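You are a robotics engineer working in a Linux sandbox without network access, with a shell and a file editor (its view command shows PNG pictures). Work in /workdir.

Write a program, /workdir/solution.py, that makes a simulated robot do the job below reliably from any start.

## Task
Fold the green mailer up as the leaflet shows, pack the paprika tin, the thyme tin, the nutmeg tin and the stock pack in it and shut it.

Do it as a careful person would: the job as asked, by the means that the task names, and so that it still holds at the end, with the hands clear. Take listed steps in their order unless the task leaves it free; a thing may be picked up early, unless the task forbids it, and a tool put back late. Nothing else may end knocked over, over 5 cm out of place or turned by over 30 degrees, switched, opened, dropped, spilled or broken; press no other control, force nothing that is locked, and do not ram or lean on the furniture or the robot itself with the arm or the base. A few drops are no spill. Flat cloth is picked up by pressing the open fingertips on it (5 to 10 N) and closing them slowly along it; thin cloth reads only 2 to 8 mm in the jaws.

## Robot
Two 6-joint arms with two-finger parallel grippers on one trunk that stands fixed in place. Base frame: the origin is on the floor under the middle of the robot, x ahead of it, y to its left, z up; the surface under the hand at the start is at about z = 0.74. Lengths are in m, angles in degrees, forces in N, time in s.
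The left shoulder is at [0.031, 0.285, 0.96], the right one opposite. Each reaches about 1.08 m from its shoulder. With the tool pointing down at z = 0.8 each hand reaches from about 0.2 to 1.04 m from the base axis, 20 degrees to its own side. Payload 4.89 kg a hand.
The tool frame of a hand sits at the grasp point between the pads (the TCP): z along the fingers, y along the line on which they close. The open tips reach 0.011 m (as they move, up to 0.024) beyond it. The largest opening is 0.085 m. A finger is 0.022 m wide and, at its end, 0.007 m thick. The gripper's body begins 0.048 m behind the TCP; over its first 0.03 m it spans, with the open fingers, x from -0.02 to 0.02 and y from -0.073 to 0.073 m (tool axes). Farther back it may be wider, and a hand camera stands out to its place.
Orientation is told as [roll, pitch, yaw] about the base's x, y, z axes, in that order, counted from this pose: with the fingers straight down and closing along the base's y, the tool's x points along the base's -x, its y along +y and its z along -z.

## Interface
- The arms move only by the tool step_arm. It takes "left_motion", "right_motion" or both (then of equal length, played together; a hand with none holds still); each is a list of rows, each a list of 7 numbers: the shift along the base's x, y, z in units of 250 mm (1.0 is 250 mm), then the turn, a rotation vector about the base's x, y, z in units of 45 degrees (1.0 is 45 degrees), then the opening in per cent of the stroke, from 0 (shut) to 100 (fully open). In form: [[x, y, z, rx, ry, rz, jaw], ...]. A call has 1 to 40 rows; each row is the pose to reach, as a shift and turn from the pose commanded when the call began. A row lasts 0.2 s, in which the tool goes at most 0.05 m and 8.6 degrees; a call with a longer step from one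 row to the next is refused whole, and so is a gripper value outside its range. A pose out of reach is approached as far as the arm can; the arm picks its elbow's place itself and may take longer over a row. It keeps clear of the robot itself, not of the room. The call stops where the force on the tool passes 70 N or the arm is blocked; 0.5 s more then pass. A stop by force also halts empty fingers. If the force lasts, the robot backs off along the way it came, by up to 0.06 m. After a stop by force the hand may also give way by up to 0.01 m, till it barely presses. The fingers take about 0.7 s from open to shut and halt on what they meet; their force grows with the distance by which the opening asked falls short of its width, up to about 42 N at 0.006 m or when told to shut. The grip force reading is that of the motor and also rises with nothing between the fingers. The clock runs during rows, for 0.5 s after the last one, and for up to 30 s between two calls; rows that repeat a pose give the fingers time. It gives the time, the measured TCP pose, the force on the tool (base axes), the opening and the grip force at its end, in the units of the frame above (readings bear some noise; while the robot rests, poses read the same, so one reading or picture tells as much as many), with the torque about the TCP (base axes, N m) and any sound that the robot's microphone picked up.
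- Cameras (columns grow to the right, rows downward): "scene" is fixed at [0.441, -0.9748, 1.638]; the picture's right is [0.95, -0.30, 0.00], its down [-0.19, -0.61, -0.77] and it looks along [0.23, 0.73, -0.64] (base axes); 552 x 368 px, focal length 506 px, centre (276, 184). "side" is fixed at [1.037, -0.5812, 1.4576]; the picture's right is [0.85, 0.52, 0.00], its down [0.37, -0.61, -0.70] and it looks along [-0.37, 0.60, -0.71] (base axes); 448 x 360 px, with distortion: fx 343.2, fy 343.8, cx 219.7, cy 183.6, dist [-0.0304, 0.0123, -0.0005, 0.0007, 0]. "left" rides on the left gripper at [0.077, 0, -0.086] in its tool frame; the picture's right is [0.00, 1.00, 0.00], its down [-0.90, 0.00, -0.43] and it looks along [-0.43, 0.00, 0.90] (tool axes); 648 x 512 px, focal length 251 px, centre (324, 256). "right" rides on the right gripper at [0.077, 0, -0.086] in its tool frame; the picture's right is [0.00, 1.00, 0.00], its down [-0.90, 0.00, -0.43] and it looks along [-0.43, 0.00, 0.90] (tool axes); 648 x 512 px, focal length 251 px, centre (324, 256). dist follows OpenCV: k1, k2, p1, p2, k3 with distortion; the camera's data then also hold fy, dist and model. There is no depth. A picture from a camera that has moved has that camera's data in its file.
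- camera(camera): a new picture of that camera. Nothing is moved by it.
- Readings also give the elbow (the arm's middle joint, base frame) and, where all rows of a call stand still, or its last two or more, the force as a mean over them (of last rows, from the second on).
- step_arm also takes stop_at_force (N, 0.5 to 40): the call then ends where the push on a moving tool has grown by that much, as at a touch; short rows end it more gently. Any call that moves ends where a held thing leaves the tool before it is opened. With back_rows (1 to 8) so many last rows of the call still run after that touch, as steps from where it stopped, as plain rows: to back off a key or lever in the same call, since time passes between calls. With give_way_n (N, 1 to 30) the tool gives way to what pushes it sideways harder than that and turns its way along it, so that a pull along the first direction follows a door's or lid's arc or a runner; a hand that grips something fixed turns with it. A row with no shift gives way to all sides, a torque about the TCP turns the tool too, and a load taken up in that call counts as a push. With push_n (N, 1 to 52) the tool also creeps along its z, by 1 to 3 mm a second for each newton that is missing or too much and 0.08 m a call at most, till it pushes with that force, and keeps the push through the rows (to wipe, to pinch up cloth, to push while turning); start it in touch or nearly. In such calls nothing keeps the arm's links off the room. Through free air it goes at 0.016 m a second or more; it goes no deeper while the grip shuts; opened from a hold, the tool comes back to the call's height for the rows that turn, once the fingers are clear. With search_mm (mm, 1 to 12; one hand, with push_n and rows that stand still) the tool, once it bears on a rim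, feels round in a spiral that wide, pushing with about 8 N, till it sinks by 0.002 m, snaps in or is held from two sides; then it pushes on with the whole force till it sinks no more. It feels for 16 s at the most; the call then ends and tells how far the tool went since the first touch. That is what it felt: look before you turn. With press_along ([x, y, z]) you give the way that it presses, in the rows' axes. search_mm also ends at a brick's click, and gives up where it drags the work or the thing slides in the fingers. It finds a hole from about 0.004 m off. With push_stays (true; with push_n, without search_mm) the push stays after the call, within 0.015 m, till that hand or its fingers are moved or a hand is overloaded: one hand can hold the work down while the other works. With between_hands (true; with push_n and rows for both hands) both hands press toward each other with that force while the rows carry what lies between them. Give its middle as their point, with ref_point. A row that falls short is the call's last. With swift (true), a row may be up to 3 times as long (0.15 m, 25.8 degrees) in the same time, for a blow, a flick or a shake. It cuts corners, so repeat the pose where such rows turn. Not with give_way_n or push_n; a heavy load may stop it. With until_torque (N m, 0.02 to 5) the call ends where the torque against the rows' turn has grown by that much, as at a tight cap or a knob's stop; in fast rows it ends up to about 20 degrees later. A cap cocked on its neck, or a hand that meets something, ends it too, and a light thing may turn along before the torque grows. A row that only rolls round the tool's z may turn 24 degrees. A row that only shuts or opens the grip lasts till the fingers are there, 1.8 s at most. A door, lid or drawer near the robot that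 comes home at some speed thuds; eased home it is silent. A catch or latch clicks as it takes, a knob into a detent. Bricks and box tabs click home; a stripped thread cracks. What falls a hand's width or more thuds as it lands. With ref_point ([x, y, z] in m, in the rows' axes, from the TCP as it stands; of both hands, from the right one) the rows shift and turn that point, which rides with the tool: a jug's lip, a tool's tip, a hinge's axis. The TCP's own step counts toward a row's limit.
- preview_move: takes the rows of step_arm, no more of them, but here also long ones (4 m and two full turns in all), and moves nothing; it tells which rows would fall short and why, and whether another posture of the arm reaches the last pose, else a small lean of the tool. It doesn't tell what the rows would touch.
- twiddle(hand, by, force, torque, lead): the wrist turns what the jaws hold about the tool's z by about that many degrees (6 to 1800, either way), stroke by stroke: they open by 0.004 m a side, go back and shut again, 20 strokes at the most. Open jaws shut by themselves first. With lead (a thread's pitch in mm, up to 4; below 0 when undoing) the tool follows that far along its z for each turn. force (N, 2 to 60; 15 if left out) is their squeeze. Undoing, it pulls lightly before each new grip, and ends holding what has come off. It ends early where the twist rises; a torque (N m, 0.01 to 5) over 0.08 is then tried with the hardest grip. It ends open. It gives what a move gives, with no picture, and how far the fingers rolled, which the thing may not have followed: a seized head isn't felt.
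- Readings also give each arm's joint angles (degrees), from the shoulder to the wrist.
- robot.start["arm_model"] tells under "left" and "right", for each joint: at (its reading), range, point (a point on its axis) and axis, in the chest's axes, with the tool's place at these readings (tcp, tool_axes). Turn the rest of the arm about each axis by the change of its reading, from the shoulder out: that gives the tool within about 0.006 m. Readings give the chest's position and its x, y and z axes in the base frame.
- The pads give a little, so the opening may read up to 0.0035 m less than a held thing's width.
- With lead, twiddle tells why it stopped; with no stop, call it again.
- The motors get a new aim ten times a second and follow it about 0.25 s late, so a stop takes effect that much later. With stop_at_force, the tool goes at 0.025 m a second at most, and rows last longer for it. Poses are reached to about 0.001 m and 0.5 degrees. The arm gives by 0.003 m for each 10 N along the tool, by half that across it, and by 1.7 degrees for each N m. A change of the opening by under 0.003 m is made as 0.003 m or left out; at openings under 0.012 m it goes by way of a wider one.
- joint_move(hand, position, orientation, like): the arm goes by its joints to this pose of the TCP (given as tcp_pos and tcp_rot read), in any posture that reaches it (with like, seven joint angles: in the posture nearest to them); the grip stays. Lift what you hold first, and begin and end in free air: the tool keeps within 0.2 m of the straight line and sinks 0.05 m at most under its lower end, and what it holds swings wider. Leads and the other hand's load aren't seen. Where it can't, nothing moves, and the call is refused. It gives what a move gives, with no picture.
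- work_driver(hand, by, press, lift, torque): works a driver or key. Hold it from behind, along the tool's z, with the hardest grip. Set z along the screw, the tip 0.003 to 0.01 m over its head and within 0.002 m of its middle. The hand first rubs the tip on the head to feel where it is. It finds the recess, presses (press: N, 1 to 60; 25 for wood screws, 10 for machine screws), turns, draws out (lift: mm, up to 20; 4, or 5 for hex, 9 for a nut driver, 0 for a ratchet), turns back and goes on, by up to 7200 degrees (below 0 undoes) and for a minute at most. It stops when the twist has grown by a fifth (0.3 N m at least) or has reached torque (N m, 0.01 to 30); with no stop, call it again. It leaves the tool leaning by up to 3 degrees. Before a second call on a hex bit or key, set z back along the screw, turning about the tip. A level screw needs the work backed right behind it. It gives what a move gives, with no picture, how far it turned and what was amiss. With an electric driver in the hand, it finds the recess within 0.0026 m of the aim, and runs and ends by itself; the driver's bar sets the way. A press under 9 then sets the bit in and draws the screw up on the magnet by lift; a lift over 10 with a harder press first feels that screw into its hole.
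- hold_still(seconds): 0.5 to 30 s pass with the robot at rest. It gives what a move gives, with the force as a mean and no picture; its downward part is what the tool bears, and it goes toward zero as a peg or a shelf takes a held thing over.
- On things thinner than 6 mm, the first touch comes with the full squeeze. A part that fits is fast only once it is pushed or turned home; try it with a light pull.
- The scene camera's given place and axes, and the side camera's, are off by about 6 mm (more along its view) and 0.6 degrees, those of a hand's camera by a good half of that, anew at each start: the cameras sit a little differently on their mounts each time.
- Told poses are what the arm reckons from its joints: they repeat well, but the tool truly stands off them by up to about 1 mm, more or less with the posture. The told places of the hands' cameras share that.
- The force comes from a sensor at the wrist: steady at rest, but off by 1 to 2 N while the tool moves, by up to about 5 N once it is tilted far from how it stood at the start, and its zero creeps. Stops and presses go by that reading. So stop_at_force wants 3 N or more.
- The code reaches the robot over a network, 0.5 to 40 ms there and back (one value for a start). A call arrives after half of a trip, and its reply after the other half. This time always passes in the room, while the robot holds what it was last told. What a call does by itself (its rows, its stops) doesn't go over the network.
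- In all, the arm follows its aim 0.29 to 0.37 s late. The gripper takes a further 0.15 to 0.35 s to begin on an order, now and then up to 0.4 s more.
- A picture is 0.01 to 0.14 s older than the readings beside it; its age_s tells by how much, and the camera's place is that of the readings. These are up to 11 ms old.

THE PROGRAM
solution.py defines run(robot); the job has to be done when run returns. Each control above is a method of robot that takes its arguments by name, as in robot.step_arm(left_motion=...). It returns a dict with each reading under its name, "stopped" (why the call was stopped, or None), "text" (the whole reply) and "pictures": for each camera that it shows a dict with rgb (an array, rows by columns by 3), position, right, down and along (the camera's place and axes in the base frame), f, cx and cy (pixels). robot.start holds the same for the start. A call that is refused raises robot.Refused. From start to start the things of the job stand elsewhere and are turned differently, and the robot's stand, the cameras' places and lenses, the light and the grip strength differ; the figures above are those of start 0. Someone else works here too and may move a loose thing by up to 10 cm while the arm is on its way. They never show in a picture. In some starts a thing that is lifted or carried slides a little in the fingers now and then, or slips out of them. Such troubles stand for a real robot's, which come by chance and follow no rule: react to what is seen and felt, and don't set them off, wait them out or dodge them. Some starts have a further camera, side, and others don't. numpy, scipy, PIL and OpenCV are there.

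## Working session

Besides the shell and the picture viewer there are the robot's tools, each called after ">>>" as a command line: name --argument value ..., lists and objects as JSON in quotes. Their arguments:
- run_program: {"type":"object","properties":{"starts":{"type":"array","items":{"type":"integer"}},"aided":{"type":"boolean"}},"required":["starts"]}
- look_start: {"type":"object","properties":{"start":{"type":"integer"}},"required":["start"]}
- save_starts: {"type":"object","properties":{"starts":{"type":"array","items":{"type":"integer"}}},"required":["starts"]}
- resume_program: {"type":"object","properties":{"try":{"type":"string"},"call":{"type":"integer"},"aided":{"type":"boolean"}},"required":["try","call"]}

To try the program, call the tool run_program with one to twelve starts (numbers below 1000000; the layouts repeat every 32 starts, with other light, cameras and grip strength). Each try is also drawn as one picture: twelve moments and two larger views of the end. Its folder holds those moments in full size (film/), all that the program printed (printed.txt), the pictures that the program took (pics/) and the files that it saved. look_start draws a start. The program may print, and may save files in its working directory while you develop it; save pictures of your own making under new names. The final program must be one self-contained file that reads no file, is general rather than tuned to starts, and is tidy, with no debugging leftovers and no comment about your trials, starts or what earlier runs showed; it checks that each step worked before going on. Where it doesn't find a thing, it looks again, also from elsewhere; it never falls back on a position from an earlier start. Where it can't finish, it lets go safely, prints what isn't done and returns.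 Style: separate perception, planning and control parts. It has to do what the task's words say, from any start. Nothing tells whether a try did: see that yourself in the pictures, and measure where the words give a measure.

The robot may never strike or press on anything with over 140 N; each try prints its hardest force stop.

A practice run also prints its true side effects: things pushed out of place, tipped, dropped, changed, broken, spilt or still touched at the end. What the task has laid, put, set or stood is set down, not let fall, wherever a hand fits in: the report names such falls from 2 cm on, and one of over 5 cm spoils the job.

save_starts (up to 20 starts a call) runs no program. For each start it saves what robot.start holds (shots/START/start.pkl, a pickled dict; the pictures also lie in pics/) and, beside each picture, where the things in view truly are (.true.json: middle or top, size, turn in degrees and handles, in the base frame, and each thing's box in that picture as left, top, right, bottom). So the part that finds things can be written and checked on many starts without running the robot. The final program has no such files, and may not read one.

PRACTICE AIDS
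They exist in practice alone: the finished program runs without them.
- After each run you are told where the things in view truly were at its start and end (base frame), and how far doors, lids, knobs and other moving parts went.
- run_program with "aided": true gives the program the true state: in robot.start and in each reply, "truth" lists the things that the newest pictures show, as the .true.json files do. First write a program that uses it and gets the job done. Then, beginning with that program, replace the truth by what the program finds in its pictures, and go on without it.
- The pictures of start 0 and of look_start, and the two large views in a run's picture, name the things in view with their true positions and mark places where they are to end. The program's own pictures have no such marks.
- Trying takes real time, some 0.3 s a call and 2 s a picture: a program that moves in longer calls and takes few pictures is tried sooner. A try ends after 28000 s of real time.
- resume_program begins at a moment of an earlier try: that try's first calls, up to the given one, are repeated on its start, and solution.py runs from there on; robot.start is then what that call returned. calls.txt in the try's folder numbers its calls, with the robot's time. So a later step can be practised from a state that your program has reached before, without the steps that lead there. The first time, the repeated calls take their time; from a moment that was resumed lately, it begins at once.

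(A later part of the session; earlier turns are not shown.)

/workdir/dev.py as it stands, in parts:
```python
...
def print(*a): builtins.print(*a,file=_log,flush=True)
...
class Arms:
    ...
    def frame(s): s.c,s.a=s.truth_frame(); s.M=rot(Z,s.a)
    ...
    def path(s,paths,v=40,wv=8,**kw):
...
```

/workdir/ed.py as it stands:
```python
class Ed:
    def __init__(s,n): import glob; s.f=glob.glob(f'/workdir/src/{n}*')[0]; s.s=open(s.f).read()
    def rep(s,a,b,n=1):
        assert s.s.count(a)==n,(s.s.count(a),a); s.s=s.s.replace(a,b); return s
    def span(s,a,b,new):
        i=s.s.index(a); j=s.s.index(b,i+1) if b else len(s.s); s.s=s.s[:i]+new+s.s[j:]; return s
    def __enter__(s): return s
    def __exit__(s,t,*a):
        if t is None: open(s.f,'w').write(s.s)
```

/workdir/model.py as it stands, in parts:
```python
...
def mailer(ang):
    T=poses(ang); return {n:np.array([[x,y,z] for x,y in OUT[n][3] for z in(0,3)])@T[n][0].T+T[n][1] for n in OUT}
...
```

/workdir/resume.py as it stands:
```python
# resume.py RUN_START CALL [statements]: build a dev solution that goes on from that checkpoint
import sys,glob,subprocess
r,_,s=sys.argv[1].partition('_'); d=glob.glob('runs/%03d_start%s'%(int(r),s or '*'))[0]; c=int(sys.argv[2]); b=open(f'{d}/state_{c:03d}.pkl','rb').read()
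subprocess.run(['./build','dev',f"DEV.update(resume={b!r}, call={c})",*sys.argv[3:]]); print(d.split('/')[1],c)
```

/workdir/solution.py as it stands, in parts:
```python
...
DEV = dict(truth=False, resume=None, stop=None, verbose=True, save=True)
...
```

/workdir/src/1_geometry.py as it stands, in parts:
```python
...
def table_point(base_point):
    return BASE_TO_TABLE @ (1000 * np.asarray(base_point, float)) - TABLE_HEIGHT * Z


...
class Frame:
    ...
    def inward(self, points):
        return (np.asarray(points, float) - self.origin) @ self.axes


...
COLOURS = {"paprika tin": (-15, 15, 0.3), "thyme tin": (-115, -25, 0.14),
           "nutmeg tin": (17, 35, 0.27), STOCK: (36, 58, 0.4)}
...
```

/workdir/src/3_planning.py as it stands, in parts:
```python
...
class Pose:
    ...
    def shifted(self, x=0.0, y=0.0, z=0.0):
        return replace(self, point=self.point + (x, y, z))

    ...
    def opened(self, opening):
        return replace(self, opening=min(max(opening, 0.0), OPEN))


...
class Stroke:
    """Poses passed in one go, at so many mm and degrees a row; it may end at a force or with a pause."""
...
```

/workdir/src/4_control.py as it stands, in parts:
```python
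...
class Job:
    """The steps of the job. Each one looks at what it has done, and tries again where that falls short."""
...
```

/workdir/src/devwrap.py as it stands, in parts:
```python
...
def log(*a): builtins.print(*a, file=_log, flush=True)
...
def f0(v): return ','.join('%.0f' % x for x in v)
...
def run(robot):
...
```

>>> run_program --starts '[132]' --aided true

```text
start 132: the program ran to its end; ended at 23 s after 12 calls; force stops 0; side effects: none; picture: runs/055_start132/film.png
truly, at the start (base frame, m): green mailer middle [0.627, 0.096, 0.741], turned -88.0 degrees; paprika tin middle [0.867, 0.326, 0.75], turned 2.0 degrees; green mailer inside top [0.631, 0.096, 0.743], turned -88.0 degrees; thyme tin middle [0.773, 0.357, 0.75], turned -110.0 degrees; nutmeg tin middle [0.766, -0.143, 0.75], turned -32.0 degrees; stock pack middle [0.601, -0.192, 0.749], turned 155.0 degrees; green mailer left inner wall middle [0.618, 0.293, 0.741], turned to 0.0 degrees (shut 90.0, open 0.0); green mailer left wall top middle [0.619, 0.261, 0.741], turned to 0.0 degrees (shut 90.0, open 0.0); green mailer left front ear middle [0.534, 0.218, 0.741], turned to -0.0 degrees (shut 90.0, open 0.0); green mailer left outer wall middle [0.621, 0.228, 0.741], turned to -0.0 degrees (shut 90.0, open 0.0); green mailer right inner wall middle [0.635, -0.1, 0.741], turned to 0.0 degrees (shut 90.0, open 0.0); green mailer left back ear middle [0.708, 0.226, 0.741], turned to 0.0 degrees (shut 90.0, open 0.0); green mailer right front ear middle [0.545, -0.034, 0.741], turned to -0.0 degrees (shut 90.0, open 0.0); green mailer right wall top middle [0.634, -0.069, 0.741], turned to 0.0 degrees (shut 90.0, open 0.0); green mailer right outer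 wall middle [0.632, -0.036, 0.741], turned to -0.0 degrees (shut 90.0, open 0.0); green mailer front wall middle [0.539, 0.092, 0.741], turned to 0.0 degrees (shut 90.0, open 0.0)
truly, at the end (base frame, m): green mailer middle [0.627, 0.096, 0.741], turned -88.0 degrees; paprika tin middle [0.867, 0.326, 0.75], turned 2.0 degrees; green mailer inside top [0.631, 0.096, 0.743], turned -88.0 degrees; thyme tin middle [0.773, 0.357, 0.75], turned -110.0 degrees; nutmeg tin middle [0.766, -0.143, 0.75], turned -32.0 degrees; stock pack middle [0.601, -0.192, 0.749], turned 155.0 degrees; green mailer left back ear middle [0.708, 0.226, 0.741], turned to 0.0 degrees (shut 90.0, open 0.0); green mailer left lid wing middle [0.797, 0.217, 0.741], turned to 0.0 degrees (shut 90.0, open 0.0); green mailer left wall top middle [0.619, 0.261, 0.741], turned to 0.0 degrees (shut 90.0, open 0.0); green mailer left inner wall middle [0.618, 0.293, 0.741], turned to 0.0 degrees (shut 90.0, open 0.0); green mailer left outer wall middle [0.621, 0.228, 0.741], turned to -0.0 degrees (shut 90.0, open 0.0); green mailer back wall middle [0.715, 0.1, 0.741], turned to -0.0 degrees (shut 90.0, open 0.0); green mailer lid middle [0.801, 0.104, 0.741], turned to -0.0 degrees (shut 90.0, open 0.0); green mailer right inner wall middle [0.635, -0.1, 0.741], turned to 0.0 degrees (shut 90.0, open 0.0); green mailer left front ear middle [0.534, 0.218, 0.741], turned to -0.0 degrees (shut 90.0, open 0.0); green mailer right wall top middle [0.634, -0.069, 0.741], turned to 0.0 degrees (shut 90.0, open 0.0)
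truly, parts that move: green mailer left inner wall turns from 90 (shut) to 0 (open) degrees: 0 at the start, 0 to 0 on the way, 0 at the end; green mailer left wall top turns from 90 (shut) to 0 (open) degrees: 0 at the start, 0 to 0 on the way, 0 at the end; green mailer left front ear turns from 90 (shut) to 0 (open) degrees: -0 at the start, -0 to -0 on the way, -0 at the end; green mailer left outer wall turns from 90 (shut) to 0 (open) degrees: -0 at the start, -0 to -0 on the way, -0 at the end; green mailer right inner wall turns from 90 (shut) to 0 (open) degrees: 0 at the start, 0 to 0 on the way, 0 at the end; green mailer left back ear turns from 90 (shut) to 0 (open) degrees: 0 at the start, 0 to 0 on the way, 0 at the end; green mailer right front ear turns from 90 (shut) to 0 (open) degrees: -0 at the start, -0 to -0 on the way, -0 at the end; green mailer right wall top turns from 90 (shut) to 0 (open) degrees: 0 at the start, 0 to 0 on the way, 0 at the end
[True, True] -90 90 [[0.2, 19.8, -90.0], [-0.2, 19.9, 89.9]] [-81.0, -80.9]
[True, True] 100 -100 [[-3.7, -19.7, 100.7], [3.6, -19.8, -100.5]] [109.2, 109.1]
[True, True] -105 102 [[-4.2, 19.6, -102.9], [4.4, 19.6, 103.0]] [-93.1, -93.1]
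```

```bash
cd /workdir && for d in runs/04[4-9]_*; do grep -B3 -A2 "Dropped" $d/log.txt | grep -v "left the tool;" | cut -c1-110 | sed "s|^|${d#runs/} |" | grep "grip\|deliver" ; done | head -50
```

```text
045_start44 #325 grip t592 l(-489,-36,13)F(-0,0,-0)w72 M(-1,0,0.1)
045_start44 #326 grip t594 l(-489,-35,8)F(0,-0,0)w47 M(-1,0,0.1)
045_start44 #327 deliver t595 l(-414,-35,32)F(-0,0,-1)w43 M(-1,0,0.1)
045_start44 #328 deliver t597 l(-413,-35,34)F(-0,-0,-0)w54 M(-1,0,0.1)
045_start44 #343 grip t616 l(-436,-44,13)F(0,1,-0)w72 M(-1,0,0.1)
045_start44 #344 grip t619 l(-436,-43,8)F(0,-0,0)w48 M(-1,0,0.1)
045_start44 #345 deliver t621 l(-211,-29,56)F(0,0,-1)w43 M(-1,0,0.3)
045_start44 #346 deliver t623 l(-211,-29,58)F(0,-0,-1)w54 M(-1,0,0.3)
048_start44 #33 grip t60 r(13,-198,13)F(1,0,-0)w72 M(-0,1,0.1)
048_start44 #34 grip t62 r(13,-198,8)F(1,1,-0)w48 M(-0,1,0.1)
048_start44 #35 deliver t65 r(33,-479,32)F(0,1,-0)w45 M(-0,1,0.3)
048_start44 #36 deliver t66 r(33,-479,34)F(0,1,-0)w55 M(-0,1,0.3)
049_start44 #23 grip t43 r(-67,-197,14)F(0,0,0)w85 M(-0,1,0.2)
049_start44 #24 grip t45 r(-67,-197,7)F(0,-0,0)w63 M(-0,1,0.2)
049_start44 #25 deliver t48 r(-87,-472,29)F(1,1,-0)w60 M(-0,1,0.2)
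049_start44 #26 deliver t49 r(-87,-472,32)F(0,1,0)w70 M(-0,1,0.2)
049_start44 #350 grip t620 l(-490,-37,13)F(1,0,-0)w72 M(-1,-0,-0.1)
049_start44 #351 grip t623 l(-490,-36,7)F(0,-0,-0)w47 M(-1,-0,-0.1)
049_start44 #352 deliver t625 l(-275,-28,32)F(0,-0,-0)w44 M(-1,-0,-0.1)
049_start44 #353 deliver t627 l(-275,-28,34)F(-1,-0,-1)w54 M(-1,-0,-0.1)
049_start73 #309 grip t557 l(-395,87,13)F(-0,0,0)w72 M(0,-0,0.2)
049_start73 #310 grip t560 l(-395,88,7)F(-0,0,1)w48 M(0,-0,0.2)
049_start73 #311 deliver t562 l(-279,3,33)F(0,0,0)w44 M(0,-0,0.2)
049_start73 #312 deliver t563 l(-279,2,35)F(0,0,0)w54 M(0,-0,0.2)
049_start73 #347 grip t608 r(368,80,14)F(-1,1,-0)w85 M(1,-0,0.2)
049_start73 #348 grip t610 r(368,83,7)F(-1,1,2)w62 M(1,-0,0.2)
049_start73 #349 deliver t613 r(187,32,75)F(-1,1,-0)w59 M(1,-0,0.2)
049_start73 #350 deliver t614 r(186,31,78)F(-1,1,-0)w70 M(1,-0,0.2)
049_start74 #305 grip t545 l(-365,30,14)F(-1,0,0)w72 M(-0,-0,0.2)
049_start74 #306 grip t547 l(-364,32,8)F(-1,-0,0)w47 M(-0,-0,0.2)
049_start74 #307 deliver t549 l(-201,-20,65)F(-1,0,0)w44 M(-0,-0,0.2)
049_start74 #308 deliver t551 l(-201,-20,67)F(-0,0,0)w54 M(-0,-0,0.2)grep: runs/046_start43/log.txt: No such file or directory
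```

```bash
cd /workdir && cat >> src/devwrap.py <<'E'
DROPS = {}; CUR = [None]
_pack, _deliver = Job.pack, Job.deliver
def pack(self, name, slot):
    CUR[0] = name[:3]; _pack(self, name, slot); CUR[0] = None
    if T: log('   lying', *['%s(%s)tilt%s' % (n[:3], f0(self.mailer.frame.inward(table_point(T[n]['centre']))), T[n]['tilt']) for n in COLOURS if n in FRESH])
def deliver(self, side, path, rest, width):
    if CUR[0] not in DROPS: return _deliver(self, side, path, rest, width)
    a, b = path[-2], path[-1]; xa, xb = (self.mailer.frame.inward(p.point)[0] for p in (a, b))
    at = replace(b, point=a.point + (side * DROPS.pop(CUR[0]) - xa) / (xb - xa) * (b.point - a.point))
    self.arms.run(side, Stroke(path[:-1] + [at], step=30)); self.arms.carrying = None; loose = at.opened(width + 6)
    self.arms.run(side, Stroke([loose] * 3), Stroke([loose.shifted(z=10)])); log('   DROPPED', CUR[0]); return False
Job.pack, Job.deliver = pack, deliver
E
grep "=== [78]" runs/049_start66/log.txt; C=$(grep "=== 7" runs/049_start66/log.txt | sed 's/.*#\([0-9]*\).*/\1/'); python3 resume.py 49_66 $C "DEV.update(step=7, stop=8); DROPS.update(pap=112, thy=88, nut=50, sto=85)"
```

```text
=== 7 pack the things #273 t503 wall 819
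=== 8 fold the lid's tuck and wings #345 t617 wall 946
049_start66 273
```

>>> resume_program --try "049_start66" --call 273 --aided true

```text
start 66: the program ran to its end; ended at 799 s after 200 calls; force stops 0; side effects: nutmeg tin was dropped, not set down; stock pack was dropped, not set down; nutmeg tin was let fall 7 cm into its place; stock pack was let fall 7 cm into its place; picture: runs/056_start66/film.png
truly, at the start (base frame, m): green mailer middle [0.682, -0.027, 0.741], turned -97.0 degrees; paprika tin middle [0.677, 0.262, 0.75], turned 154.0 degrees; green mailer inside top [0.686, -0.027, 0.743], turned -97.0 degrees; thyme tin middle [0.657, 0.419, 0.75], turned 49.0 degrees; nutmeg tin middle [0.783, -0.282, 0.75], turned 177.0 degrees; stock pack middle [0.667, -0.312, 0.749], turned -114.0 degrees; green mailer left inner wall middle [0.705, 0.169, 0.741], turned to 0.0 degrees (shut 90.0, open 0.0); green mailer left wall top middle [0.701, 0.137, 0.741], turned to 0.0 degrees (shut 90.0, open 0.0); green mailer left front ear middle [0.611, 0.108, 0.741], turned to -0.0 degrees (shut 90.0, open 0.0); green mailer left outer wall middle [0.697, 0.105, 0.741], turned to -0.0 degrees (shut 90.0, open 0.0); green mailer right front ear middle [0.582, -0.142, 0.741], turned to -0.0 degrees (shut 90.0, open 0.0); green mailer left back ear middle [0.783, 0.088, 0.741], turned to 0.0 degrees (shut 90.0, open 0.0); green mailer right wall top middle [0.663, -0.191, 0.741], turned to 0.0 degrees (shut 90.0, open 0.0); green mailer right outer wall middle [0.667, -0.158, 0.741], turned to -0.0 degrees (shut 90.0, open 0.0); green mailer right inner wall middle [0.66, -0.222, 0.741], turned to 0.0 degrees (shut 90.0, open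 0.0); green mailer front wall middle [0.595, -0.017, 0.741], turned to 0.0 degrees (shut 90.0, open 0.0)
truly, at the end (base frame, m): green mailer middle [0.644, 0.002, 0.741], turned -88.0 degrees; paprika tin middle [0.67, 0.054, 0.753], turned -151.0 degrees; green mailer inside top [0.648, 0.002, 0.743], turned -88.0 degrees; thyme tin middle [0.628, -0.053, 0.753], turned -61.0 degrees; nutmeg tin middle [0.627, 0.015, 0.753], turned 168.0 degrees; stock pack middle [0.68, -0.025, 0.752], turned 89.0 degrees; green mailer left lid wing middle [0.699, 0.117, 0.858], turned to 0.0 degrees (shut 90.0, open 0.0); green mailer right lid wing middle [0.708, -0.109, 0.858], turned to 0.0 degrees (shut 90.0, open 0.0); green mailer left wall top middle [0.64, 0.102, 0.799], turned to 93.9 degrees (shut 90.0, open 0.0); green mailer right wall top middle [0.648, -0.099, 0.799], turned to 93.7 degrees (shut 90.0, open 0.0); green mailer left outer wall middle [0.64, 0.105, 0.771], turned to 89.5 degrees (shut 90.0, open 0.0); green mailer right outer wall middle [0.648, -0.102, 0.771], turned to 89.5 degrees (shut 90.0, open 0.0); green mailer right front ear middle [0.615, -0.1, 0.769], turned to 89.5 degrees (shut 90.0, open 0.0); green mailer left front ear middle [0.607, 0.1, 0.769], turned to 89.5 degrees (shut 90.0, open 0.0); green mailer left inner wall middle [0.64, 0.098, 0.771], turned to 85.4 degrees (shut 90.0, open 0.0); green mailer right inner wall middle [0.648, -0.095, 0.771], turned to 85.6 degrees (shut 90.0, open 0.0)
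truly, parts that move: green mailer left inner wall turns from 90 (shut) to 0 (open) degrees: 0 at the start, 0 to 100 on the way, 85.4 at the end; green mailer left wall top turns from 90 (shut) to 0 (open) degrees: 0 at the start, 0 to 99.6 on the way, 93.9 at the end; green mailer left front ear turns from 90 (shut) to 0 (open) degrees: -0 at the start, -46.9 to 153.4 on the way, 89.5 at the end; green mailer left outer wall turns from 90 (shut) to 0 (open) degrees: -0 at the start, -0.1 to 90.4 on the way, 89.5 at the end; green mailer right front ear turns from 90 (shut) to 0 (open) degrees: -0 at the start, -46.9 to 151.8 on the way, 89.5 at the end; green mailer left back ear turns from 90 (shut) to 0 (open) degrees: 0 at the start, -37.6 to 152.2 on the way, 89.5 at the end; green mailer right wall top turns from 90 (shut) to 0 (open) degrees: 0 at the start, 0 to 99 on the way, 93.7 at the end; green mailer right outer wall turns from 90 (shut) to 0 (open) degrees: -0 at the start, -0 to 90.5 on the way, 89.5 at the end
```

```bash
cd /workdir && grep -v "^#.* \(grip\|deliver\|holding\|press\|move\) " runs/056_start66/log.txt | cut -c1-150 | head -120
```

```text
=== 7 pack the things #274 t504 wall 675
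  see #277 papri -346,746,0 err -1,2,0
   DROPPED pap
LOOK #286 ag 0.81 at(16,649,5.0) err(0.8,1.0,-0.2) LWT=88/81 RWT=88/82
  see #288 papri None true -240,648 tilt 180
  see #290 papri None true -240,648 tilt 180
  see #292 papri None true -240,648 tilt 180
#293 look_insi t527 r(210,-38,151)F(0,0,-3)w85 M(-1,-1,0.2)
  see #296 papri -240,649,0? err 0,1,0 tilt 180
   lying pap(-255,21,10)tilt180 thy(-432,45,10)tilt0 nut(369,108,10)tilt0 sto(360,-9,9)tilt0
  see #299 papri -240,649,0 err 0,1,0 tilt 180
#307 pack t550 l(16,24,32)F(-0,-0,0)w0 M(-1,-1,0.2)
#308 pack t552 l(16,24,11)F(-0,-0,1)w0 M(-1,-1,0.2)
#309 pack t554 l(-23,24,12)F(0,-0,-0)w0 M(-2,-1,0.1)
#310 pack t555 l(-17,23,90)F(0,-0,-0)w0 M(-2,-1,0.1)
   lying pap(-58,24,13)tilt180 thy(-432,45,10)tilt0 nut(369,108,10)tilt0 sto(360,-9,9)tilt0
LOOK #313 ag 0.83 at(15,649,5.0) err(0.9,1.0,-0.2) LWT=88/81 RWT=88/82
  see #315 papri -45,670,0 err -1,2,0 tilt 180
#316 look_insi t563 r(209,-38,150)F(1,1,-3)w85 M(-1,-1,0.2)
  see #319 thyme -420,659,0 err -1,2,0
   DROPPED thy
LOOK #328 ag 0.87 at(15,649,5.1) err(0.8,0.8,-0.3) LWT=88/81 RWT=88/82
  see #330 thyme -66,613,0? err -7,5,0 tilt 83
  see #332 thyme -72,616,0? err -13,8,0 tilt 83
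  see #334 thyme -58,611,0? err 1,3,0 tilt 83
#335 look_insi t587 r(209,-38,150)F(0,1,-3)w85 M(-1,-1,0.3)
   lying pap(-56,27,13)tilt180 thy(-77,-34,27)tilt83 nut(370,108,10)tilt0 sto(361,-10,9)tilt0
LOOK #338 ag 0.82 at(15,649,5.0) err(1.0,0.8,-0.3) LWT=88/81 RWT=88/82
  see #340 papri -44,672,0 err -1,1,0 tilt 180
  see #340 thyme -69,613,0? err -10,5,0 tilt 83
  see #342 thyme -71,617,0? err -12,9,0 tilt 83
  see #344 thyme -66,610,0? err -7,2,0 tilt 83
#345 look_insi t596 r(209,-38,151)F(0,1,-3)w85 M(-1,-1,0.3)
#349 drag t604 l(-57,-28,68)F(0,0,-0)w16 M(-1,-1,0.4) RWT=90 RIW=90
#350 drag t606 l(-57,-27,51)F(-0,0,1)w16 M(-1,-1,0.2)
   !! Blocked('a hand fell short of its pose')
#351 drag t610 l(25,-12,19)F(-1,0,-0)w16 M(-1,-1,0.2)
LOOK #355 ag 0.86 at(2,645,3.0) err(0.3,1.4,-0.0) LWT=88/81
  see #357 papri -54,671,0 err -2,1,0 tilt 180
  see #357 thyme -67,612,0? err -2,4,0 tilt 83
  see #359 thyme -84,618,0? err -19,10,0 tilt 83
  see #361 thyme -63,612,0? err 2,4,0 tilt 83
#362 look_insi t622 r(211,-31,150)F(1,1,-3)w85 M(-0,-1,0.0)
#366 drag t629 l(-58,-29,69)F(-0,0,0)w16 M(-0,-0,0.0)
#367 drag t631 l(-58,-29,52)F(-0,-0,0)w16 M(-0,-0,0.0)
   !! Blocked('a hand fell short of its pose')
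#368 drag t636 l(25,-15,26)F(-1,-0,-0)w16 M(-0,-0,0.2)
LOOK #372 ag 0.85 at(-1,644,2.1) err(0.8,0.4,-0.2) LWT=88/81
  see #374 papri -54,671,0 err -0,1,0 tilt 180
  see #374 thyme -37,621,0 err 0,1,0 tilt 180
#375 look_insi t645 r(213,-28,150)F(1,0,-3)w85 M(-1,-0,0.2)
#379 drag t653 l(-37,-22,68)F(0,0,0)w16 M(-1,-0,0.1)
#380 drag t657 l(-36,-21,25)F(-1,-1,3)w16 M(-1,-0,0.2)
#381 drag t660 l(25,-15,25)F(-3,-0,5)w16 M(-1,-0,0.4)
LOOK #386 ag 0.79 at(-0,644,2.2) err(0.6,0.4,-0.1) LWT=88/81
  see #388 papri -54,671,0 err -1,1,0 tilt 180
  see #388 thyme 25,630,0 err -0,1,0 tilt 180
#389 look_insi t670 r(213,-28,150)F(1,1,-3)w85 M(-1,-0,0.1)
#393 drag t678 r(25,-16,69)F(-0,0,-1)w16 M(-1,-0,0.1) LWT=95 LIW=85
#394 drag t682 r(25,-16,25)F(0,1,2)w16 M(-1,-0,0.1)
#395 drag t685 r(55,-16,24)F(-2,-0,4)w16 M(-1,-0,0.1)
LOOK #400 ag 0.79 at(-1,644,2.2) err(0.9,0.2,-0.2) LWT=88/95 LIW=92/85
  see #402 papri -55,672,0 err -1,2,0 tilt 180
  see #402 thyme 46,631,0 err 1,1,0 tilt 180
#403 look_insi t696 r(213,-27,150)F(0,1,-3)w85 M(-1,-0,0.2)
#407 drag t703 r(47,-15,69)F(1,0,-0)w16 M(-1,-0,0.2)
#408 drag t706 r(47,-15,25)F(0,-0,-1)w16 M(-1,-0,0.2)
#409 drag t708 r(54,-16,25)F(-3,1,6)w16 M(-1,-0,0.2)
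LOOK #414 ag 0.78 at(-1,645,2.2) err(1.2,0.5,-0.2) LWT=88/95 LIW=92/85
  see #416 papri -55,672,0 err -1,2,0 tilt 180
  see #416 thyme 55,630,0 err 2,1,0 tilt 180
#417 look_insi t719 r(212,-27,150)F(0,1,-3)w85 M(-1,-0,0.2)
  see #420 nutme 374,790,0 err -0,1,0
   DROPPED nut
LOOK #429 ag 0.85 at(-1,645,2.2) err(0.9,0.5,-0.1) LIW=92/85
  see #431 nutme 7,642,0 err 0,2,0
#432 look_insi t740 r(212,-28,150)F(1,1,-3)w85 M(-1,-0,0.1)
   lying pap(-52,27,13)tilt180 thy(53,-19,13)tilt180 nut(8,-5,13)tilt0 sto(377,12,9)tilt0
LOOK #435 ag 0.82 at(-1,645,2.2) err(0.8,0.5,-0.1) LIW=92/85
  see #437 papri -55,672,0 err -1,2,0 tilt 180
  see #437 thyme 55,629,0 err 2,1,0 tilt 180
  see #437 nutme 8,642,0 err 1,2,0
#438 look_insi t746 r(213,-28,150)F(0,1,-4)w85 M(-1,-0,0.1)
#442 drag t754 l(9,-3,68)F(-0,0,-0)w16 M(-1,-0,-0.0) RWT=95 RIW=86
#443 drag t758 l(9,-2,26)F(-0,1,2)w16 M(-1,-0,-0.0)
#444 drag t761 l(-13,-15,26)F(2,1,6)w16 M(-1,-0,-0.0)
LOOK #449 ag 0.80 at(-1,645,2.2) err(0.4,0.6,0.0) LIW=92/85 RIW=92/86
  see #451 papri -54,671,0 err -0,1,0 tilt 180
  see #451 thyme 55,629,0 err 2,1,0 tilt 180
  see #451 nutme -14,628,0 err 1,1,0
#452 look_insi t772 r(213,-28,150)F(0,1,-3)w85 M(-0,-1,-0.0)
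  see #455 stock 375,670,-1 err -0,-1,-1
   DROPPED sto
LOOK #464 ag 0.81 at(-1,645,2.2) err(1.3,0.6,0.0) LIW=92/85 RIW=92/86
  see #466 stock 24,683,-1 err -1,3,0 tilt 180
#467 look_insi t793 r(213,-27,151)F(1,1,-4)w85 M(-1,-1,-0.0)
   lying pap(-52,27,13)tilt180 thy(53,-19,13)tilt180 nut(-15,-17,13)tilt0 sto(27,34,12)tilt180
LOOK #470 ag 0.79 at(-1,645,2.2) err(1.4,0.6,0.1) LIW=92/85 RIW=92/86
  see #472 papri -54,671,0 err 0,1,0 tilt 180
  see #472 thyme 55,629,0 err 2,1,0 tilt 180
  see #472 nutme -14,628,0 err 1,1,0
  see #472 stock 24,683,-2 err -1,3,-1 tilt 180
#473 look_insi t799 r(213,-28,151)F(0,1,-3)w85 M(-1,-1,-0.1)
END #473 t799 wall 1001
```

```bash
cd /workdir && python3 - <<'E'
from ed import Ed
with Ed(4) as e:
    e.rep('''        self.arms.carrying = None
        loose = self.arms.aims[side].opened(width + 6)
''','''        if not arrived:
            print("A thing slipped out of the fingers and is looked for again.")
        self.arms.carrying = None
        loose = self.arms.aims[side].opened(width + 6)
''')
E
./build && awk 'length>120{print FILENAME": "FNR": "length}' solution.py; grep -c "DEV\|pickle\|open(" solution.py; diff keep/solution050.py solution.py; mkdir -p keep/src057 && cp src/*.py keep/src057/ && cp solution.py keep/solution057.py
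```

```text
0
652a653,661
> def turn_between(start, end):
>     """The rotation vector from one attitude to another, by the way round that does not wind the wrist up."""
>     quaternions = (Rotation.from_matrix(axes @ attitude().T).as_quat() for axes in (start, end))
>     first, second = (quaternion * np.copysign(1, quaternion[3]) for quaternion in quaternions)
>     axis = first[3] * second[:3] - second[3] * first[:3] + np.cross(first[:3], second[:3])
>     sine = np.linalg.norm(axis)
>     return 2 * np.degrees(np.arctan2(sine, first @ second)) * axis / max(sine, 1e-12)
> 
> 
659c668
<         turns = {side: Rotation.from_matrix(goals[side].axes @ last[side].axes.T).as_rotvec() for side in paths}
---
>         turns = {side: turn_between(last[side].axes, goals[side].axes) for side in paths}
661,663c670,671
<                                 *(np.degrees(np.linalg.norm(angle)) / swing for angle in turns.values()))))
<         rows += [{side: Pose(last[side].point + share * shifts[side],
<                              Rotation.from_rotvec(share * turns[side]).as_matrix() @ last[side].axes,
---
>                                 *(np.linalg.norm(angle) / swing for angle in turns.values()))))
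>         rows += [{side: Pose(last[side].point + share * shifts[side], turn(turns[side], share) @ last[side].axes,
1022a1031,1037
> def parking_grasp(thing, grasp):
>     """The grasp, turned so that the stock pack comes to lie along x."""
>     if thing.name != STOCK:
>         return grasp
>     return replace(grasp, spin=0.0 if grasp.width == thing.size[0] else np.copysign(90, grasp.spin))
> 
> 
1194c1209
<             spin = Rotation.from_matrix(pose.axes @ aim.axes.T).as_rotvec(degrees=True) @ BASE_TO_TABLE
---
>             spin = turn_between(aim.axes, pose.axes) @ BASE_TO_TABLE
1237c1252
<         rows = [{side: pose} for pose in poses]
---
>         rows = rows_along(self.aims, {side: poses}, 1000, 90)
1563a1579,1580
>         if not arrived:
>             print("A thing slipped out of the fingers and is looked for again.")
1594c1611
<         turned = replace(grasp, spin=grasp.spin - thing.frame.yaw if name == STOCK else grasp.spin)
---
>         turned = parking_grasp(thing, grasp)
```

>>> run_program --starts '[228,232,235,239,240,244,246,252,256,259,275,290]'

```text
start 228: the program ran to its end; ended at 782 s after 431 calls; force stops 0; side effects: none; picture: runs/057_start228/film.png
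truly, at the start (base frame, m): green mailer middle [0.627, 0.096, 0.741], turned -88.0 degrees; paprika tin middle [0.867, 0.326, 0.75], turned 2.0 degrees; green mailer inside top [0.631, 0.096, 0.743], turned -88.0 degrees; thyme tin middle [0.773, 0.357, 0.75], turned -110.0 degrees; nutmeg tin middle [0.766, -0.143, 0.75], turned -32.0 degrees; stock pack middle [0.601, -0.192, 0.749], turned 155.0 degrees; green mailer right inner wall middle [0.635, -0.1, 0.741], turned to 0.0 degrees (shut 90.0, open 0.0); green mailer right wall top middle [0.634, -0.069, 0.741], turned to 0.0 degrees (shut 90.0, open 0.0); green mailer right outer wall middle [0.632, -0.036, 0.741], turned to -0.0 degrees (shut 90.0, open 0.0); green mailer left inner wall middle [0.618, 0.293, 0.741], turned to 0.0 degrees (shut 90.0, open 0.0); green mailer right back ear middle [0.719, -0.026, 0.741], turned to 0.0 degrees (shut 90.0, open 0.0); green mailer left wall top middle [0.619, 0.261, 0.741], turned to 0.0 degrees (shut 90.0, open 0.0); green mailer right front ear middle [0.545, -0.034, 0.741], turned to -0.0 degrees (shut 90.0, open 0.0); green mailer left back ear middle [0.708, 0.226, 0.741], turned to 0.0 degrees (shut 90.0, open 0.0); green mailer left outer wall middle [0.621, 0.228, 0.741], turned to -0.0 degrees (shut 90.0, open 0.0); green mailer left lid wing middle [0.797, 0.217, 0.741], turned to 0.0 degrees (shut 90.0, open 0.0)
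truly, at the end (base frame, m): green mailer middle [0.643, -0.012, 0.741], turned -85.0 degrees; paprika tin middle [0.662, 0.045, 0.753], turned 10.0 degrees; green mailer inside top [0.647, -0.012, 0.743], turned -85.0 degrees; thyme tin middle [0.632, -0.07, 0.753], turned -107.0 degrees; nutmeg tin middle [0.626, -0.001, 0.753], turned -25.0 degrees; stock pack middle [0.677, -0.031, 0.752], turned 96.0 degrees; green mailer right wall top middle [0.652, -0.112, 0.8], turned to 87.8 degrees (shut 90.0, open 0.0); green mailer left wall top middle [0.634, 0.087, 0.799], turned to 93.7 degrees (shut 90.0, open 0.0); green mailer right front ear middle [0.619, -0.115, 0.769], turned to 89.5 degrees (shut 90.0, open 0.0); green mailer right outer wall middle [0.652, -0.116, 0.771], turned to 89.5 degrees (shut 90.0, open 0.0); green mailer right lid wing middle [0.651, -0.103, 0.778], turned to 92.7 degrees (shut 90.0, open 0.0); green mailer left outer wall middle [0.633, 0.091, 0.771], turned to 89.5 degrees (shut 90.0, open 0.0); green mailer right inner wall middle [0.652, -0.108, 0.771], turned to 91.5 degrees (shut 90.0, open 0.0); green mailer left lid wing middle [0.634, 0.078, 0.778], turned to 94.2 degrees (shut 90.0, open 0.0); green mailer left inner wall middle [0.634, 0.084, 0.771], turned to 85.6 degrees (shut 90.0, open 0.0); green mailer left front ear middle [0.601, 0.084, 0.769], turned to 89.5 degrees (shut 90.0, open 0.0)
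truly, parts that move: green mailer right inner wall turns from 90 (shut) to 0 (open) degrees: 0 at the start, 0 to 108.9 on the way, 91.5 at the end; green mailer right wall top turns from 90 (shut) to 0 (open) degrees: 0 at the start, 0 to 99.5 on the way, 87.8 at the end; green mailer right outer wall turns from 90 (shut) to 0 (open) degrees: -0 at the start, -0 to 90.4 on the way, 89.5 at the end; green mailer left inner wall turns from 90 (shut) to 0 (open) degrees: 0 at the start, 0 to 108.7 on the way, 85.6 at the end; green mailer right back ear turns from 90 (shut) to 0 (open) degrees: 0 at the start, -45.7 to 150.9 on the way, 89.5 at the end; green mailer left wall top turns from 90 (shut) to 0 (open) degrees: 0 at the start, 0 to 99.5 on the way, 93.7 at the end; green mailer right front ear turns from 90 (shut) to 0 (open) degrees: -0 at the start, -44.5 to 153.5 on the way, 89.5 at the end; green mailer left back ear turns from 90 (shut) to 0 (open) degrees: 0 at the start, -45.7 to 149.9 on the way, 89.5 at the end
A thing slipped out of the fingers and is looked for again.
The mailer is folded, packed and shut.

start 232: the program ran to its end; ended at 840 s after 470 calls; force stops 0; side effects: none; picture: runs/057_start232/film.png
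truly, at the start (base frame, m): green mailer middle [0.822, 0.058, 0.741], turned 121.0 degrees; paprika tin middle [0.735, 0.408, 0.75], turned 167.0 degrees; green mailer inside top [0.818, 0.056, 0.743], turned 121.0 degrees; thyme tin middle [0.641, 0.346, 0.75], turned -54.0 degrees; nutmeg tin middle [0.883, -0.275, 0.75], turned -74.0 degrees; stock pack middle [0.619, -0.242, 0.749], turned 108.0 degrees; green mailer right inner wall middle [0.721, 0.227, 0.741], turned to 0.0 degrees (shut 90.0, open 0.0); green mailer tuck flap middle [0.601, -0.073, 0.741], turned to -0.0 degrees (shut 90.0, open 0.0); green mailer right wall top middle [0.738, 0.2, 0.741], turned to 0.0 degrees (shut 90.0, open 0.0); green mailer right back ear middle [0.683, 0.122, 0.741], turned to 0.0 degrees (shut 90.0, open 0.0); green mailer right lid wing middle [0.613, 0.066, 0.741], turned to 0.0 degrees (shut 90.0, open 0.0); green mailer right outer wall middle [0.754, 0.172, 0.741], turned to -0.0 degrees (shut 90.0, open 0.0); green mailer lid middle [0.672, -0.031, 0.741], turned to -0.0 degrees (shut 90.0, open 0.0); green mailer left lid wing middle [0.729, -0.129, 0.741], turned to 0.0 degrees (shut 90.0, open 0.0); green mailer right front ear middle [0.832, 0.211, 0.741], turned to -0.0 degrees (shut 90.0, open 0.0); green mailer back wall middle [0.746, 0.013, 0.741], turned to -0.0 degrees (shut 90.0, open 0.0)
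truly, at the end (base frame, m): green mailer middle [0.647, -0.014, 0.741], turned -85.0 degrees; paprika tin middle [0.669, 0.045, 0.753], turned 170.0 degrees; green mailer inside top [0.651, -0.013, 0.743], turned -85.0 degrees; thyme tin middle [0.636, -0.07, 0.753], turned -50.0 degrees; nutmeg tin middle [0.631, -0.003, 0.753], turned -118.0 degrees; stock pack middle [0.682, -0.032, 0.752], turned 95.0 degrees; green mailer right wall top middle [0.656, -0.114, 0.799], turned to 92.8 degrees (shut 90.0, open 0.0); green mailer left wall top middle [0.639, 0.086, 0.799], turned to 90.5 degrees (shut 90.0, open 0.0); green mailer right front ear middle [0.623, -0.116, 0.769], turned to 89.5 degrees (shut 90.0, open 0.0); green mailer right outer wall middle [0.657, -0.117, 0.771], turned to 89.5 degrees (shut 90.0, open 0.0); green mailer left outer wall middle [0.638, 0.089, 0.771], turned to 89.5 degrees (shut 90.0, open 0.0); green mailer right lid wing middle [0.655, -0.104, 0.779], turned to 94.5 degrees (shut 90.0, open 0.0); green mailer right inner wall middle [0.656, -0.11, 0.771], turned to 86.5 degrees (shut 90.0, open 0.0); green mailer left lid wing middle [0.639, 0.076, 0.779], turned to 93.6 degrees (shut 90.0, open 0.0); green mailer left inner wall middle [0.639, 0.082, 0.771], turned to 88.8 degrees (shut 90.0, open 0.0); green mailer left front ear middle [0.605, 0.083, 0.769], turned to 89.5 degrees (shut 90.0, open 0.0)
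truly, parts that move: green mailer right inner wall turns from 90 (shut) to 0 (open) degrees: 0 at the start, -0.1 to 107.7 on the way, 86.5 at the end; green mailer tuck flap turns from 90 (shut) to 0 (open) degrees: -0 at the start, -0 to 108.7 on the way, 91 at the end; green mailer right wall top turns from 90 (shut) to 0 (open) degrees: 0 at the start, 0 to 99 on the way, 92.8 at the end; green mailer right back ear turns from 90 (shut) to 0 (open) degrees: 0 at the start, -40.9 to 153.1 on the way, 89.5 at the end; green mailer right lid wing turns from 90 (shut) to 0 (open) degrees: 0 at the start, 0 to 161.3 on the way, 94.5 at the end; green mailer right outer wall turns from 90 (shut) to 0 (open) degrees: -0 at the start, -0 to 90.5 on the way, 89.5 at the end; green mailer lid turns from 90 (shut) to 0 (open) degrees: -0 at the start, -1 to 88.6 on the way, 88.6 at the end; green mailer left lid wing turns from 90 (shut) to 0 (open) degrees: 0 at the start, 0 to 159.4 on the way, 93.6 at the end
A thing slipped out of the fingers and is looked for again.
The mailer is folded, packed and shut.

start 235: the program ran to its end; ended at 785 s after 445 calls; force stops 0; side effects: none; picture: runs/057_start235/film.png
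truly, at the start (base frame, m): green mailer middle [0.653, -0.005, 0.741], turned -43.0 degrees; paprika tin middle [0.566, 0.235, 0.75], turned 12.0 degrees; green mailer inside top [0.656, -0.002, 0.743], turned -43.0 degrees; thyme tin middle [0.659, 0.274, 0.75], turned -149.0 degrees; nutmeg tin middle [0.617, -0.239, 0.75], turned -36.0 degrees; stock pack middle [0.626, -0.338, 0.749], turned -48.0 degrees; green mailer front wall middle [0.593, -0.069, 0.741], turned to 0.0 degrees (shut 90.0, open 0.0); green mailer right front ear middle [0.686, -0.154, 0.741], turned to -0.0 degrees (shut 90.0, open 0.0); green mailer left lid wing middle [0.691, 0.201, 0.741], turned to 0.0 degrees (shut 90.0, open 0.0); green mailer left front ear middle [0.502, 0.018, 0.741], turned to -0.0 degrees (shut 90.0, open 0.0); green mailer tuck flap middle [0.829, 0.183, 0.741], turned to -0.0 degrees (shut 90.0, open 0.0); green mailer right outer wall middle [0.75, -0.095, 0.741], turned to -0.0 degrees (shut 90.0, open 0.0); green mailer left back ear middle [0.621, 0.145, 0.741], turned to 0.0 degrees (shut 90.0, open 0.0); green mailer lid middle [0.773, 0.123, 0.741], turned to -0.0 degrees (shut 90.0, open 0.0); green mailer right wall top middle [0.774, -0.117, 0.741], turned to 0.0 degrees (shut 90.0, open 0.0); green mailer right inner wall middle [0.797, -0.139, 0.741], turned to 0.0 degrees (shut 90.0, open 0.0)
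truly, at the end (base frame, m): green mailer middle [0.637, -0.013, 0.741], turned -85.0 degrees; paprika tin middle [0.656, 0.045, 0.753], turned 11.0 degrees; green mailer inside top [0.641, -0.013, 0.743], turned -85.0 degrees; thyme tin middle [0.625, -0.071, 0.753], turned -147.0 degrees; nutmeg tin middle [0.619, -0.001, 0.753], turned -30.0 degrees; stock pack middle [0.672, -0.031, 0.752], turned -85.0 degrees; green mailer right wall top middle [0.646, -0.113, 0.8], turned to 89.1 degrees (shut 90.0, open 0.0); green mailer left wall top middle [0.628, 0.086, 0.799], turned to 93.6 degrees (shut 90.0, open 0.0); green mailer right front ear middle [0.613, -0.116, 0.77], turned to 89.5 degrees (shut 90.0, open 0.0); green mailer right outer wall middle [0.647, -0.116, 0.771], turned to 89.5 degrees (shut 90.0, open 0.0); green mailer left outer wall middle [0.627, 0.09, 0.771], turned to 89.5 degrees (shut 90.0, open 0.0); green mailer right lid wing middle [0.645, -0.104, 0.778], turned to 92.5 degrees (shut 90.0, open 0.0); green mailer right inner wall middle [0.646, -0.109, 0.771], turned to 90.2 degrees (shut 90.0, open 0.0); green mailer left lid wing middle [0.628, 0.077, 0.778], turned to 93.8 degrees (shut 90.0, open 0.0); green mailer left inner wall middle [0.628, 0.083, 0.771], turned to 85.7 degrees (shut 90.0, open 0.0); green mailer left front ear middle [0.595, 0.083, 0.77], turned to 89.5 degrees (shut 90.0, open 0.0)
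truly, parts that move: green mailer front wall turns from 90 (shut) to 0 (open) degrees: 0 at the start, -3.5 to 151.9 on the way, 89.3 at the end; green mailer right front ear turns from 90 (shut) to 0 (open) degrees: -0 at the start, -48.2 to 151.6 on the way, 89.5 at the end; green mailer left lid wing turns from 90 (shut) to 0 (open) degrees: 0 at the start, 0 to 159.4 on the way, 93.8 at the end; green mailer left front ear turns from 90 (shut) to 0 (open) degrees: -0 at the start, -48.2 to 152.4 on the way, 89.5 at the end; green mailer tuck flap turns from 90 (shut) to 0 (open) degrees: -0 at the start, -0 to 111.8 on the way, 90.7 at the end; green mailer right outer wall turns from 90 (shut) to 0 (open) degrees: -0 at the start, -0 to 90.5 on the way, 89.5 at the end; green mailer left back ear turns from 90 (shut) to 0 (open) degrees: 0 at the start, -44.8 to 153.4 on the way, 89.5 at the end; green mailer lid turns from 90 (shut) to 0 (open) degrees: -0 at the start, -0.9 to 88.9 on the way, 88.9 at the end
The mailer is folded, packed and shut.

start 239: the program ran to its end; ended at 838 s after 484 calls; force stops 0; side effects: none; picture: runs/057_start239/film.png
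truly, at the start (base frame, m): green mailer middle [0.884, -0.062, 0.741], turned 88.0 degrees; paprika tin middle [0.651, 0.161, 0.75], turned 42.0 degrees; green mailer inside top [0.88, -0.062, 0.743], turned 88.0 degrees; thyme tin middle [0.824, 0.307, 0.75], turned -87.0 degrees; nutmeg tin middle [0.661, -0.302, 0.75], turned -165.0 degrees; stock pack middle [0.839, -0.365, 0.749], turned 4.0 degrees; green mailer left lid wing middle [0.705, -0.171, 0.741], turned to 0.0 degrees (shut 90.0, open 0.0); green mailer left back ear middle [0.794, -0.186, 0.741], turned to 0.0 degrees (shut 90.0, open 0.0); green mailer right lid wing middle [0.712, 0.056, 0.741], turned to 0.0 degrees (shut 90.0, open 0.0); green mailer left inner wall middle [0.879, -0.259, 0.741], turned to 0.0 degrees (shut 90.0, open 0.0); green mailer left wall top middle [0.879, -0.227, 0.741], turned to 0.0 degrees (shut 90.0, open 0.0); green mailer tuck flap middle [0.627, -0.055, 0.741], turned to -0.0 degrees (shut 90.0, open 0.0); green mailer left outer wall middle [0.88, -0.195, 0.741], turned to -0.0 degrees (shut 90.0, open 0.0); green mailer lid middle [0.71, -0.057, 0.741], turned to -0.0 degrees (shut 90.0, open 0.0); green mailer right back ear middle [0.801, 0.066, 0.741], turned to 0.0 degrees (shut 90.0, open 0.0); green mailer back wall middle [0.796, -0.06, 0.741], turned to -0.0 degrees (shut 90.0, open 0.0)
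truly, at the end (base frame, m): green mailer middle [0.645, -0.015, 0.741], turned -85.0 degrees; green mailer inside top [0.649, -0.015, 0.743], turned -85.0 degrees; nutmeg tin middle [0.626, -0.003, 0.753], turned -173.0 degrees; stock pack middle [0.68, -0.033, 0.752], turned 95.0 degrees; green mailer right wall top middle [0.654, -0.115, 0.799], turned to 92.0 degrees (shut 90.0, open 0.0); green mailer left wall top middle [0.636, 0.084, 0.799], turned to 92.7 degrees (shut 90.0, open 0.0); green mailer right front ear middle [0.621, -0.118, 0.77], turned to 89.5 degrees (shut 90.0, open 0.0); green mailer right outer wall middle [0.654, -0.119, 0.771], turned to 89.5 degrees (shut 90.0, open 0.0); green mailer right lid wing middle [0.652, -0.105, 0.778], turned to 95.0 degrees (shut 90.0, open 0.0); green mailer left outer wall middle [0.636, 0.088, 0.771], turned to 89.5 degrees (shut 90.0, open 0.0); green mailer right inner wall middle [0.654, -0.111, 0.771], turned to 87.3 degrees (shut 90.0, open 0.0); green mailer left lid wing middle [0.636, 0.075, 0.778], turned to 93.0 degrees (shut 90.0, open 0.0); green mailer left inner wall middle [0.636, 0.08, 0.771], turned to 86.6 degrees (shut 90.0, open 0.0); green mailer left front ear middle [0.603, 0.081, 0.77], turned to 89.5 degrees (shut 90.0, open 0.0); green mailer left back ear middle [0.668, 0.087, 0.769], turned to 89.5 degrees (shut 90.0, open 0.0); green mailer lid middle [0.645, -0.015, 0.8], turned to 88.8 degrees (shut 90.0, open 0.0)
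truly, parts that move: green mailer left lid wing turns from 90 (shut) to 0 (open) degrees: 0 at the start, 0 to 158.7 on the way, 93 at the end; green mailer left back ear turns from 90 (shut) to 0 (open) degrees: 0 at the start, -36.9 to 150.9 on the way, 89.5 at the end; green mailer right lid wing turns from 90 (shut) to 0 (open) degrees: 0 at the start, -0.3 to 161.8 on the way, 95 at the end; green mailer left inner wall turns from 90 (shut) to 0 (open) degrees: 0 at the start, 0 to 101.8 on the way, 86.6 at the end; green mailer left wall top turns from 90 (shut) to 0 (open) degrees: 0 at the start, 0 to 99.6 on the way, 92.7 at the end; green mailer tuck flap turns from 90 (shut) to 0 (open) degrees: -0 at the start, -0 to 107.4 on the way, 90.8 at the end; green mailer left outer wall turns from 90 (shut) to 0 (open) degrees: -0 at the start, -0.1 to 90.4 on the way, 89.5 at the end; green mailer lid turns from 90 (shut) to 0 (open) degrees: -0 at the start, -1.2 to 88.8 on the way, 88.8 at the end
A thing slipped out of the fingers and is looked for again.
The mailer is folded, packed and shut.

start 240: the program ran to its end; ended at 804 s after 443 calls; force stops 0; side effects: none; picture: runs/057_start240/film.png
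truly, at the start (base frame, m): green mailer middle [0.75, -0.039, 0.741], turned 15.0 degrees; paprika tin middle [0.915, 0.162, 0.75], turned 108.0 degrees; green mailer inside top [0.749, -0.035, 0.743], turned 15.0 degrees; thyme tin middle [0.612, 0.285, 0.75], turned 76.0 degrees; nutmeg tin middle [0.892, -0.274, 0.75], turned -43.0 degrees; stock pack middle [0.654, -0.374, 0.749], turned 112.0 degrees; green mailer left lid wing middle [0.596, 0.102, 0.741], turned to 0.0 degrees (shut 90.0, open 0.0); green mailer left back ear middle [0.606, 0.013, 0.741], turned to 0.0 degrees (shut 90.0, open 0.0); green mailer tuck flap middle [0.685, 0.21, 0.741], turned to -0.0 degrees (shut 90.0, open 0.0); green mailer lid middle [0.706, 0.13, 0.741], turned to -0.0 degrees (shut 90.0, open 0.0); green mailer back wall middle [0.727, 0.046, 0.741], turned to -0.0 degrees (shut 90.0, open 0.0); green mailer left wall top middle [0.59, -0.081, 0.741], turned to 0.0 degrees (shut 90.0, open 0.0); green mailer left outer wall middle [0.621, -0.072, 0.741], turned to -0.0 degrees (shut 90.0, open 0.0); green mailer left inner wall middle [0.559, -0.089, 0.741], turned to 0.0 degrees (shut 90.0, open 0.0); green mailer left front ear middle [0.649, -0.155, 0.741], turned to -0.0 degrees (shut 90.0, open 0.0); green mailer right lid wing middle [0.815, 0.16, 0.741], turned to 0.0 degrees (shut 90.0, open 0.0)
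truly, at the end (base frame, m): green mailer middle [0.631, -0.013, 0.741], turned -85.0 degrees; paprika tin middle [0.65, 0.045, 0.753], turned 113.0 degrees; green mailer inside top [0.635, -0.013, 0.743], turned -85.0 degrees; thyme tin middle [0.619, -0.071, 0.753], turned 84.0 degrees; nutmeg tin middle [0.614, -0.001, 0.753], turned -39.0 degrees; stock pack middle [0.668, -0.033, 0.752], turned 95.0 degrees; green mailer right wall top middle [0.64, -0.113, 0.799], turned to 90.7 degrees (shut 90.0, open 0.0); green mailer left wall top middle [0.623, 0.086, 0.799], turned to 90.7 degrees (shut 90.0, open 0.0); green mailer right front ear middle [0.606, -0.116, 0.77], turned to 89.5 degrees (shut 90.0, open 0.0); green mailer right outer wall middle [0.64, -0.117, 0.771], turned to 89.5 degrees (shut 90.0, open 0.0); green mailer left outer wall middle [0.623, 0.09, 0.771], turned to 89.5 degrees (shut 90.0, open 0.0); green mailer right lid wing middle [0.638, -0.103, 0.778], turned to 95.0 degrees (shut 90.0, open 0.0); green mailer right inner wall middle [0.639, -0.11, 0.771], turned to 88.6 degrees (shut 90.0, open 0.0); green mailer left lid wing middle [0.623, 0.077, 0.778], turned to 93.5 degrees (shut 90.0, open 0.0); green mailer left inner wall middle [0.623, 0.083, 0.771], turned to 88.6 degrees (shut 90.0, open 0.0); green mailer left front ear middle [0.59, 0.084, 0.77], turned to 89.5 degrees (shut 90.0, open 0.0)
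truly, parts that move: green mailer left lid wing turns from 90 (shut) to 0 (open) degrees: 0 at the start, 0 to 159.1 on the way, 93.5 at the end; green mailer left back ear turns from 90 (shut) to 0 (open) degrees: 0 at the start, -38.7 to 151.8 on the way, 89.5 at the end; green mailer tuck flap turns from 90 (shut) to 0 (open) degrees: -0 at the start, -0 to 109 on the way, 90.7 at the end; green mailer lid turns from 90 (shut) to 0 (open) degrees: -0 at the start, -1.1 to 88.9 on the way, 88.9 at the end; green mailer back wall turns from 90 (shut) to 0 (open) degrees: -0 at the start, -0 to 151 on the way, 91.2 at the end; green mailer left wall top turns from 90 (shut) to 0 (open) degrees: 0 at the start, 0 to 99.6 on the way, 90.7 at the end; green mailer left outer wall turns from 90 (shut) to 0 (open) degrees: -0 at the start, -0.1 to 90.4 on the way, 89.5 at the end; green mailer left inner wall turns from 90 (shut) to 0 (open) degrees: 0 at the start, 0 to 110.8 on the way, 88.6 at the end
The mailer is folded, packed and shut.

start 244: the program ran to its end; ended at 816 s after 462 calls; force stops 0; side effects: none; picture: runs/057_start244/film.png
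truly, at the start (base frame, m): green mailer middle [0.832, 0.029, 0.741], turned 49.0 degrees; paprika tin middle [0.683, 0.393, 0.75], turned -156.0 degrees; green mailer inside top [0.829, 0.032, 0.743], turned 49.0 degrees; thyme tin middle [0.861, 0.284, 0.75], turned -82.0 degrees; nutmeg tin middle [0.797, -0.22, 0.75], turned 45.0 degrees; stock pack middle [0.649, -0.065, 0.749], turned 42.0 degrees; green mailer tuck flap middle [0.638, 0.198, 0.741], turned to -0.0 degrees (shut 90.0, open 0.0); green mailer lid middle [0.701, 0.144, 0.741], turned to -0.0 degrees (shut 90.0, open 0.0); green mailer right lid wing middle [0.774, 0.23, 0.741], turned to 0.0 degrees (shut 90.0, open 0.0); green mailer left lid wing middle [0.625, 0.059, 0.741], turned to 0.0 degrees (shut 90.0, open 0.0); green mailer back wall middle [0.766, 0.087, 0.741], turned to -0.0 degrees (shut 90.0, open 0.0); green mailer left inner wall middle [0.703, -0.119, 0.741], turned to 0.0 degrees (shut 90.0, open 0.0); green mailer right back ear middle [0.85, 0.181, 0.741], turned to 0.0 degrees (shut 90.0, open 0.0); green mailer left wall top middle [0.724, -0.095, 0.741], turned to 0.0 degrees (shut 90.0, open 0.0); green mailer left back ear middle [0.684, -0.009, 0.741], turned to 0.0 degrees (shut 90.0, open 0.0); green mailer left outer wall middle [0.745, -0.071, 0.741], turned to -0.0 degrees (shut 90.0, open 0.0)
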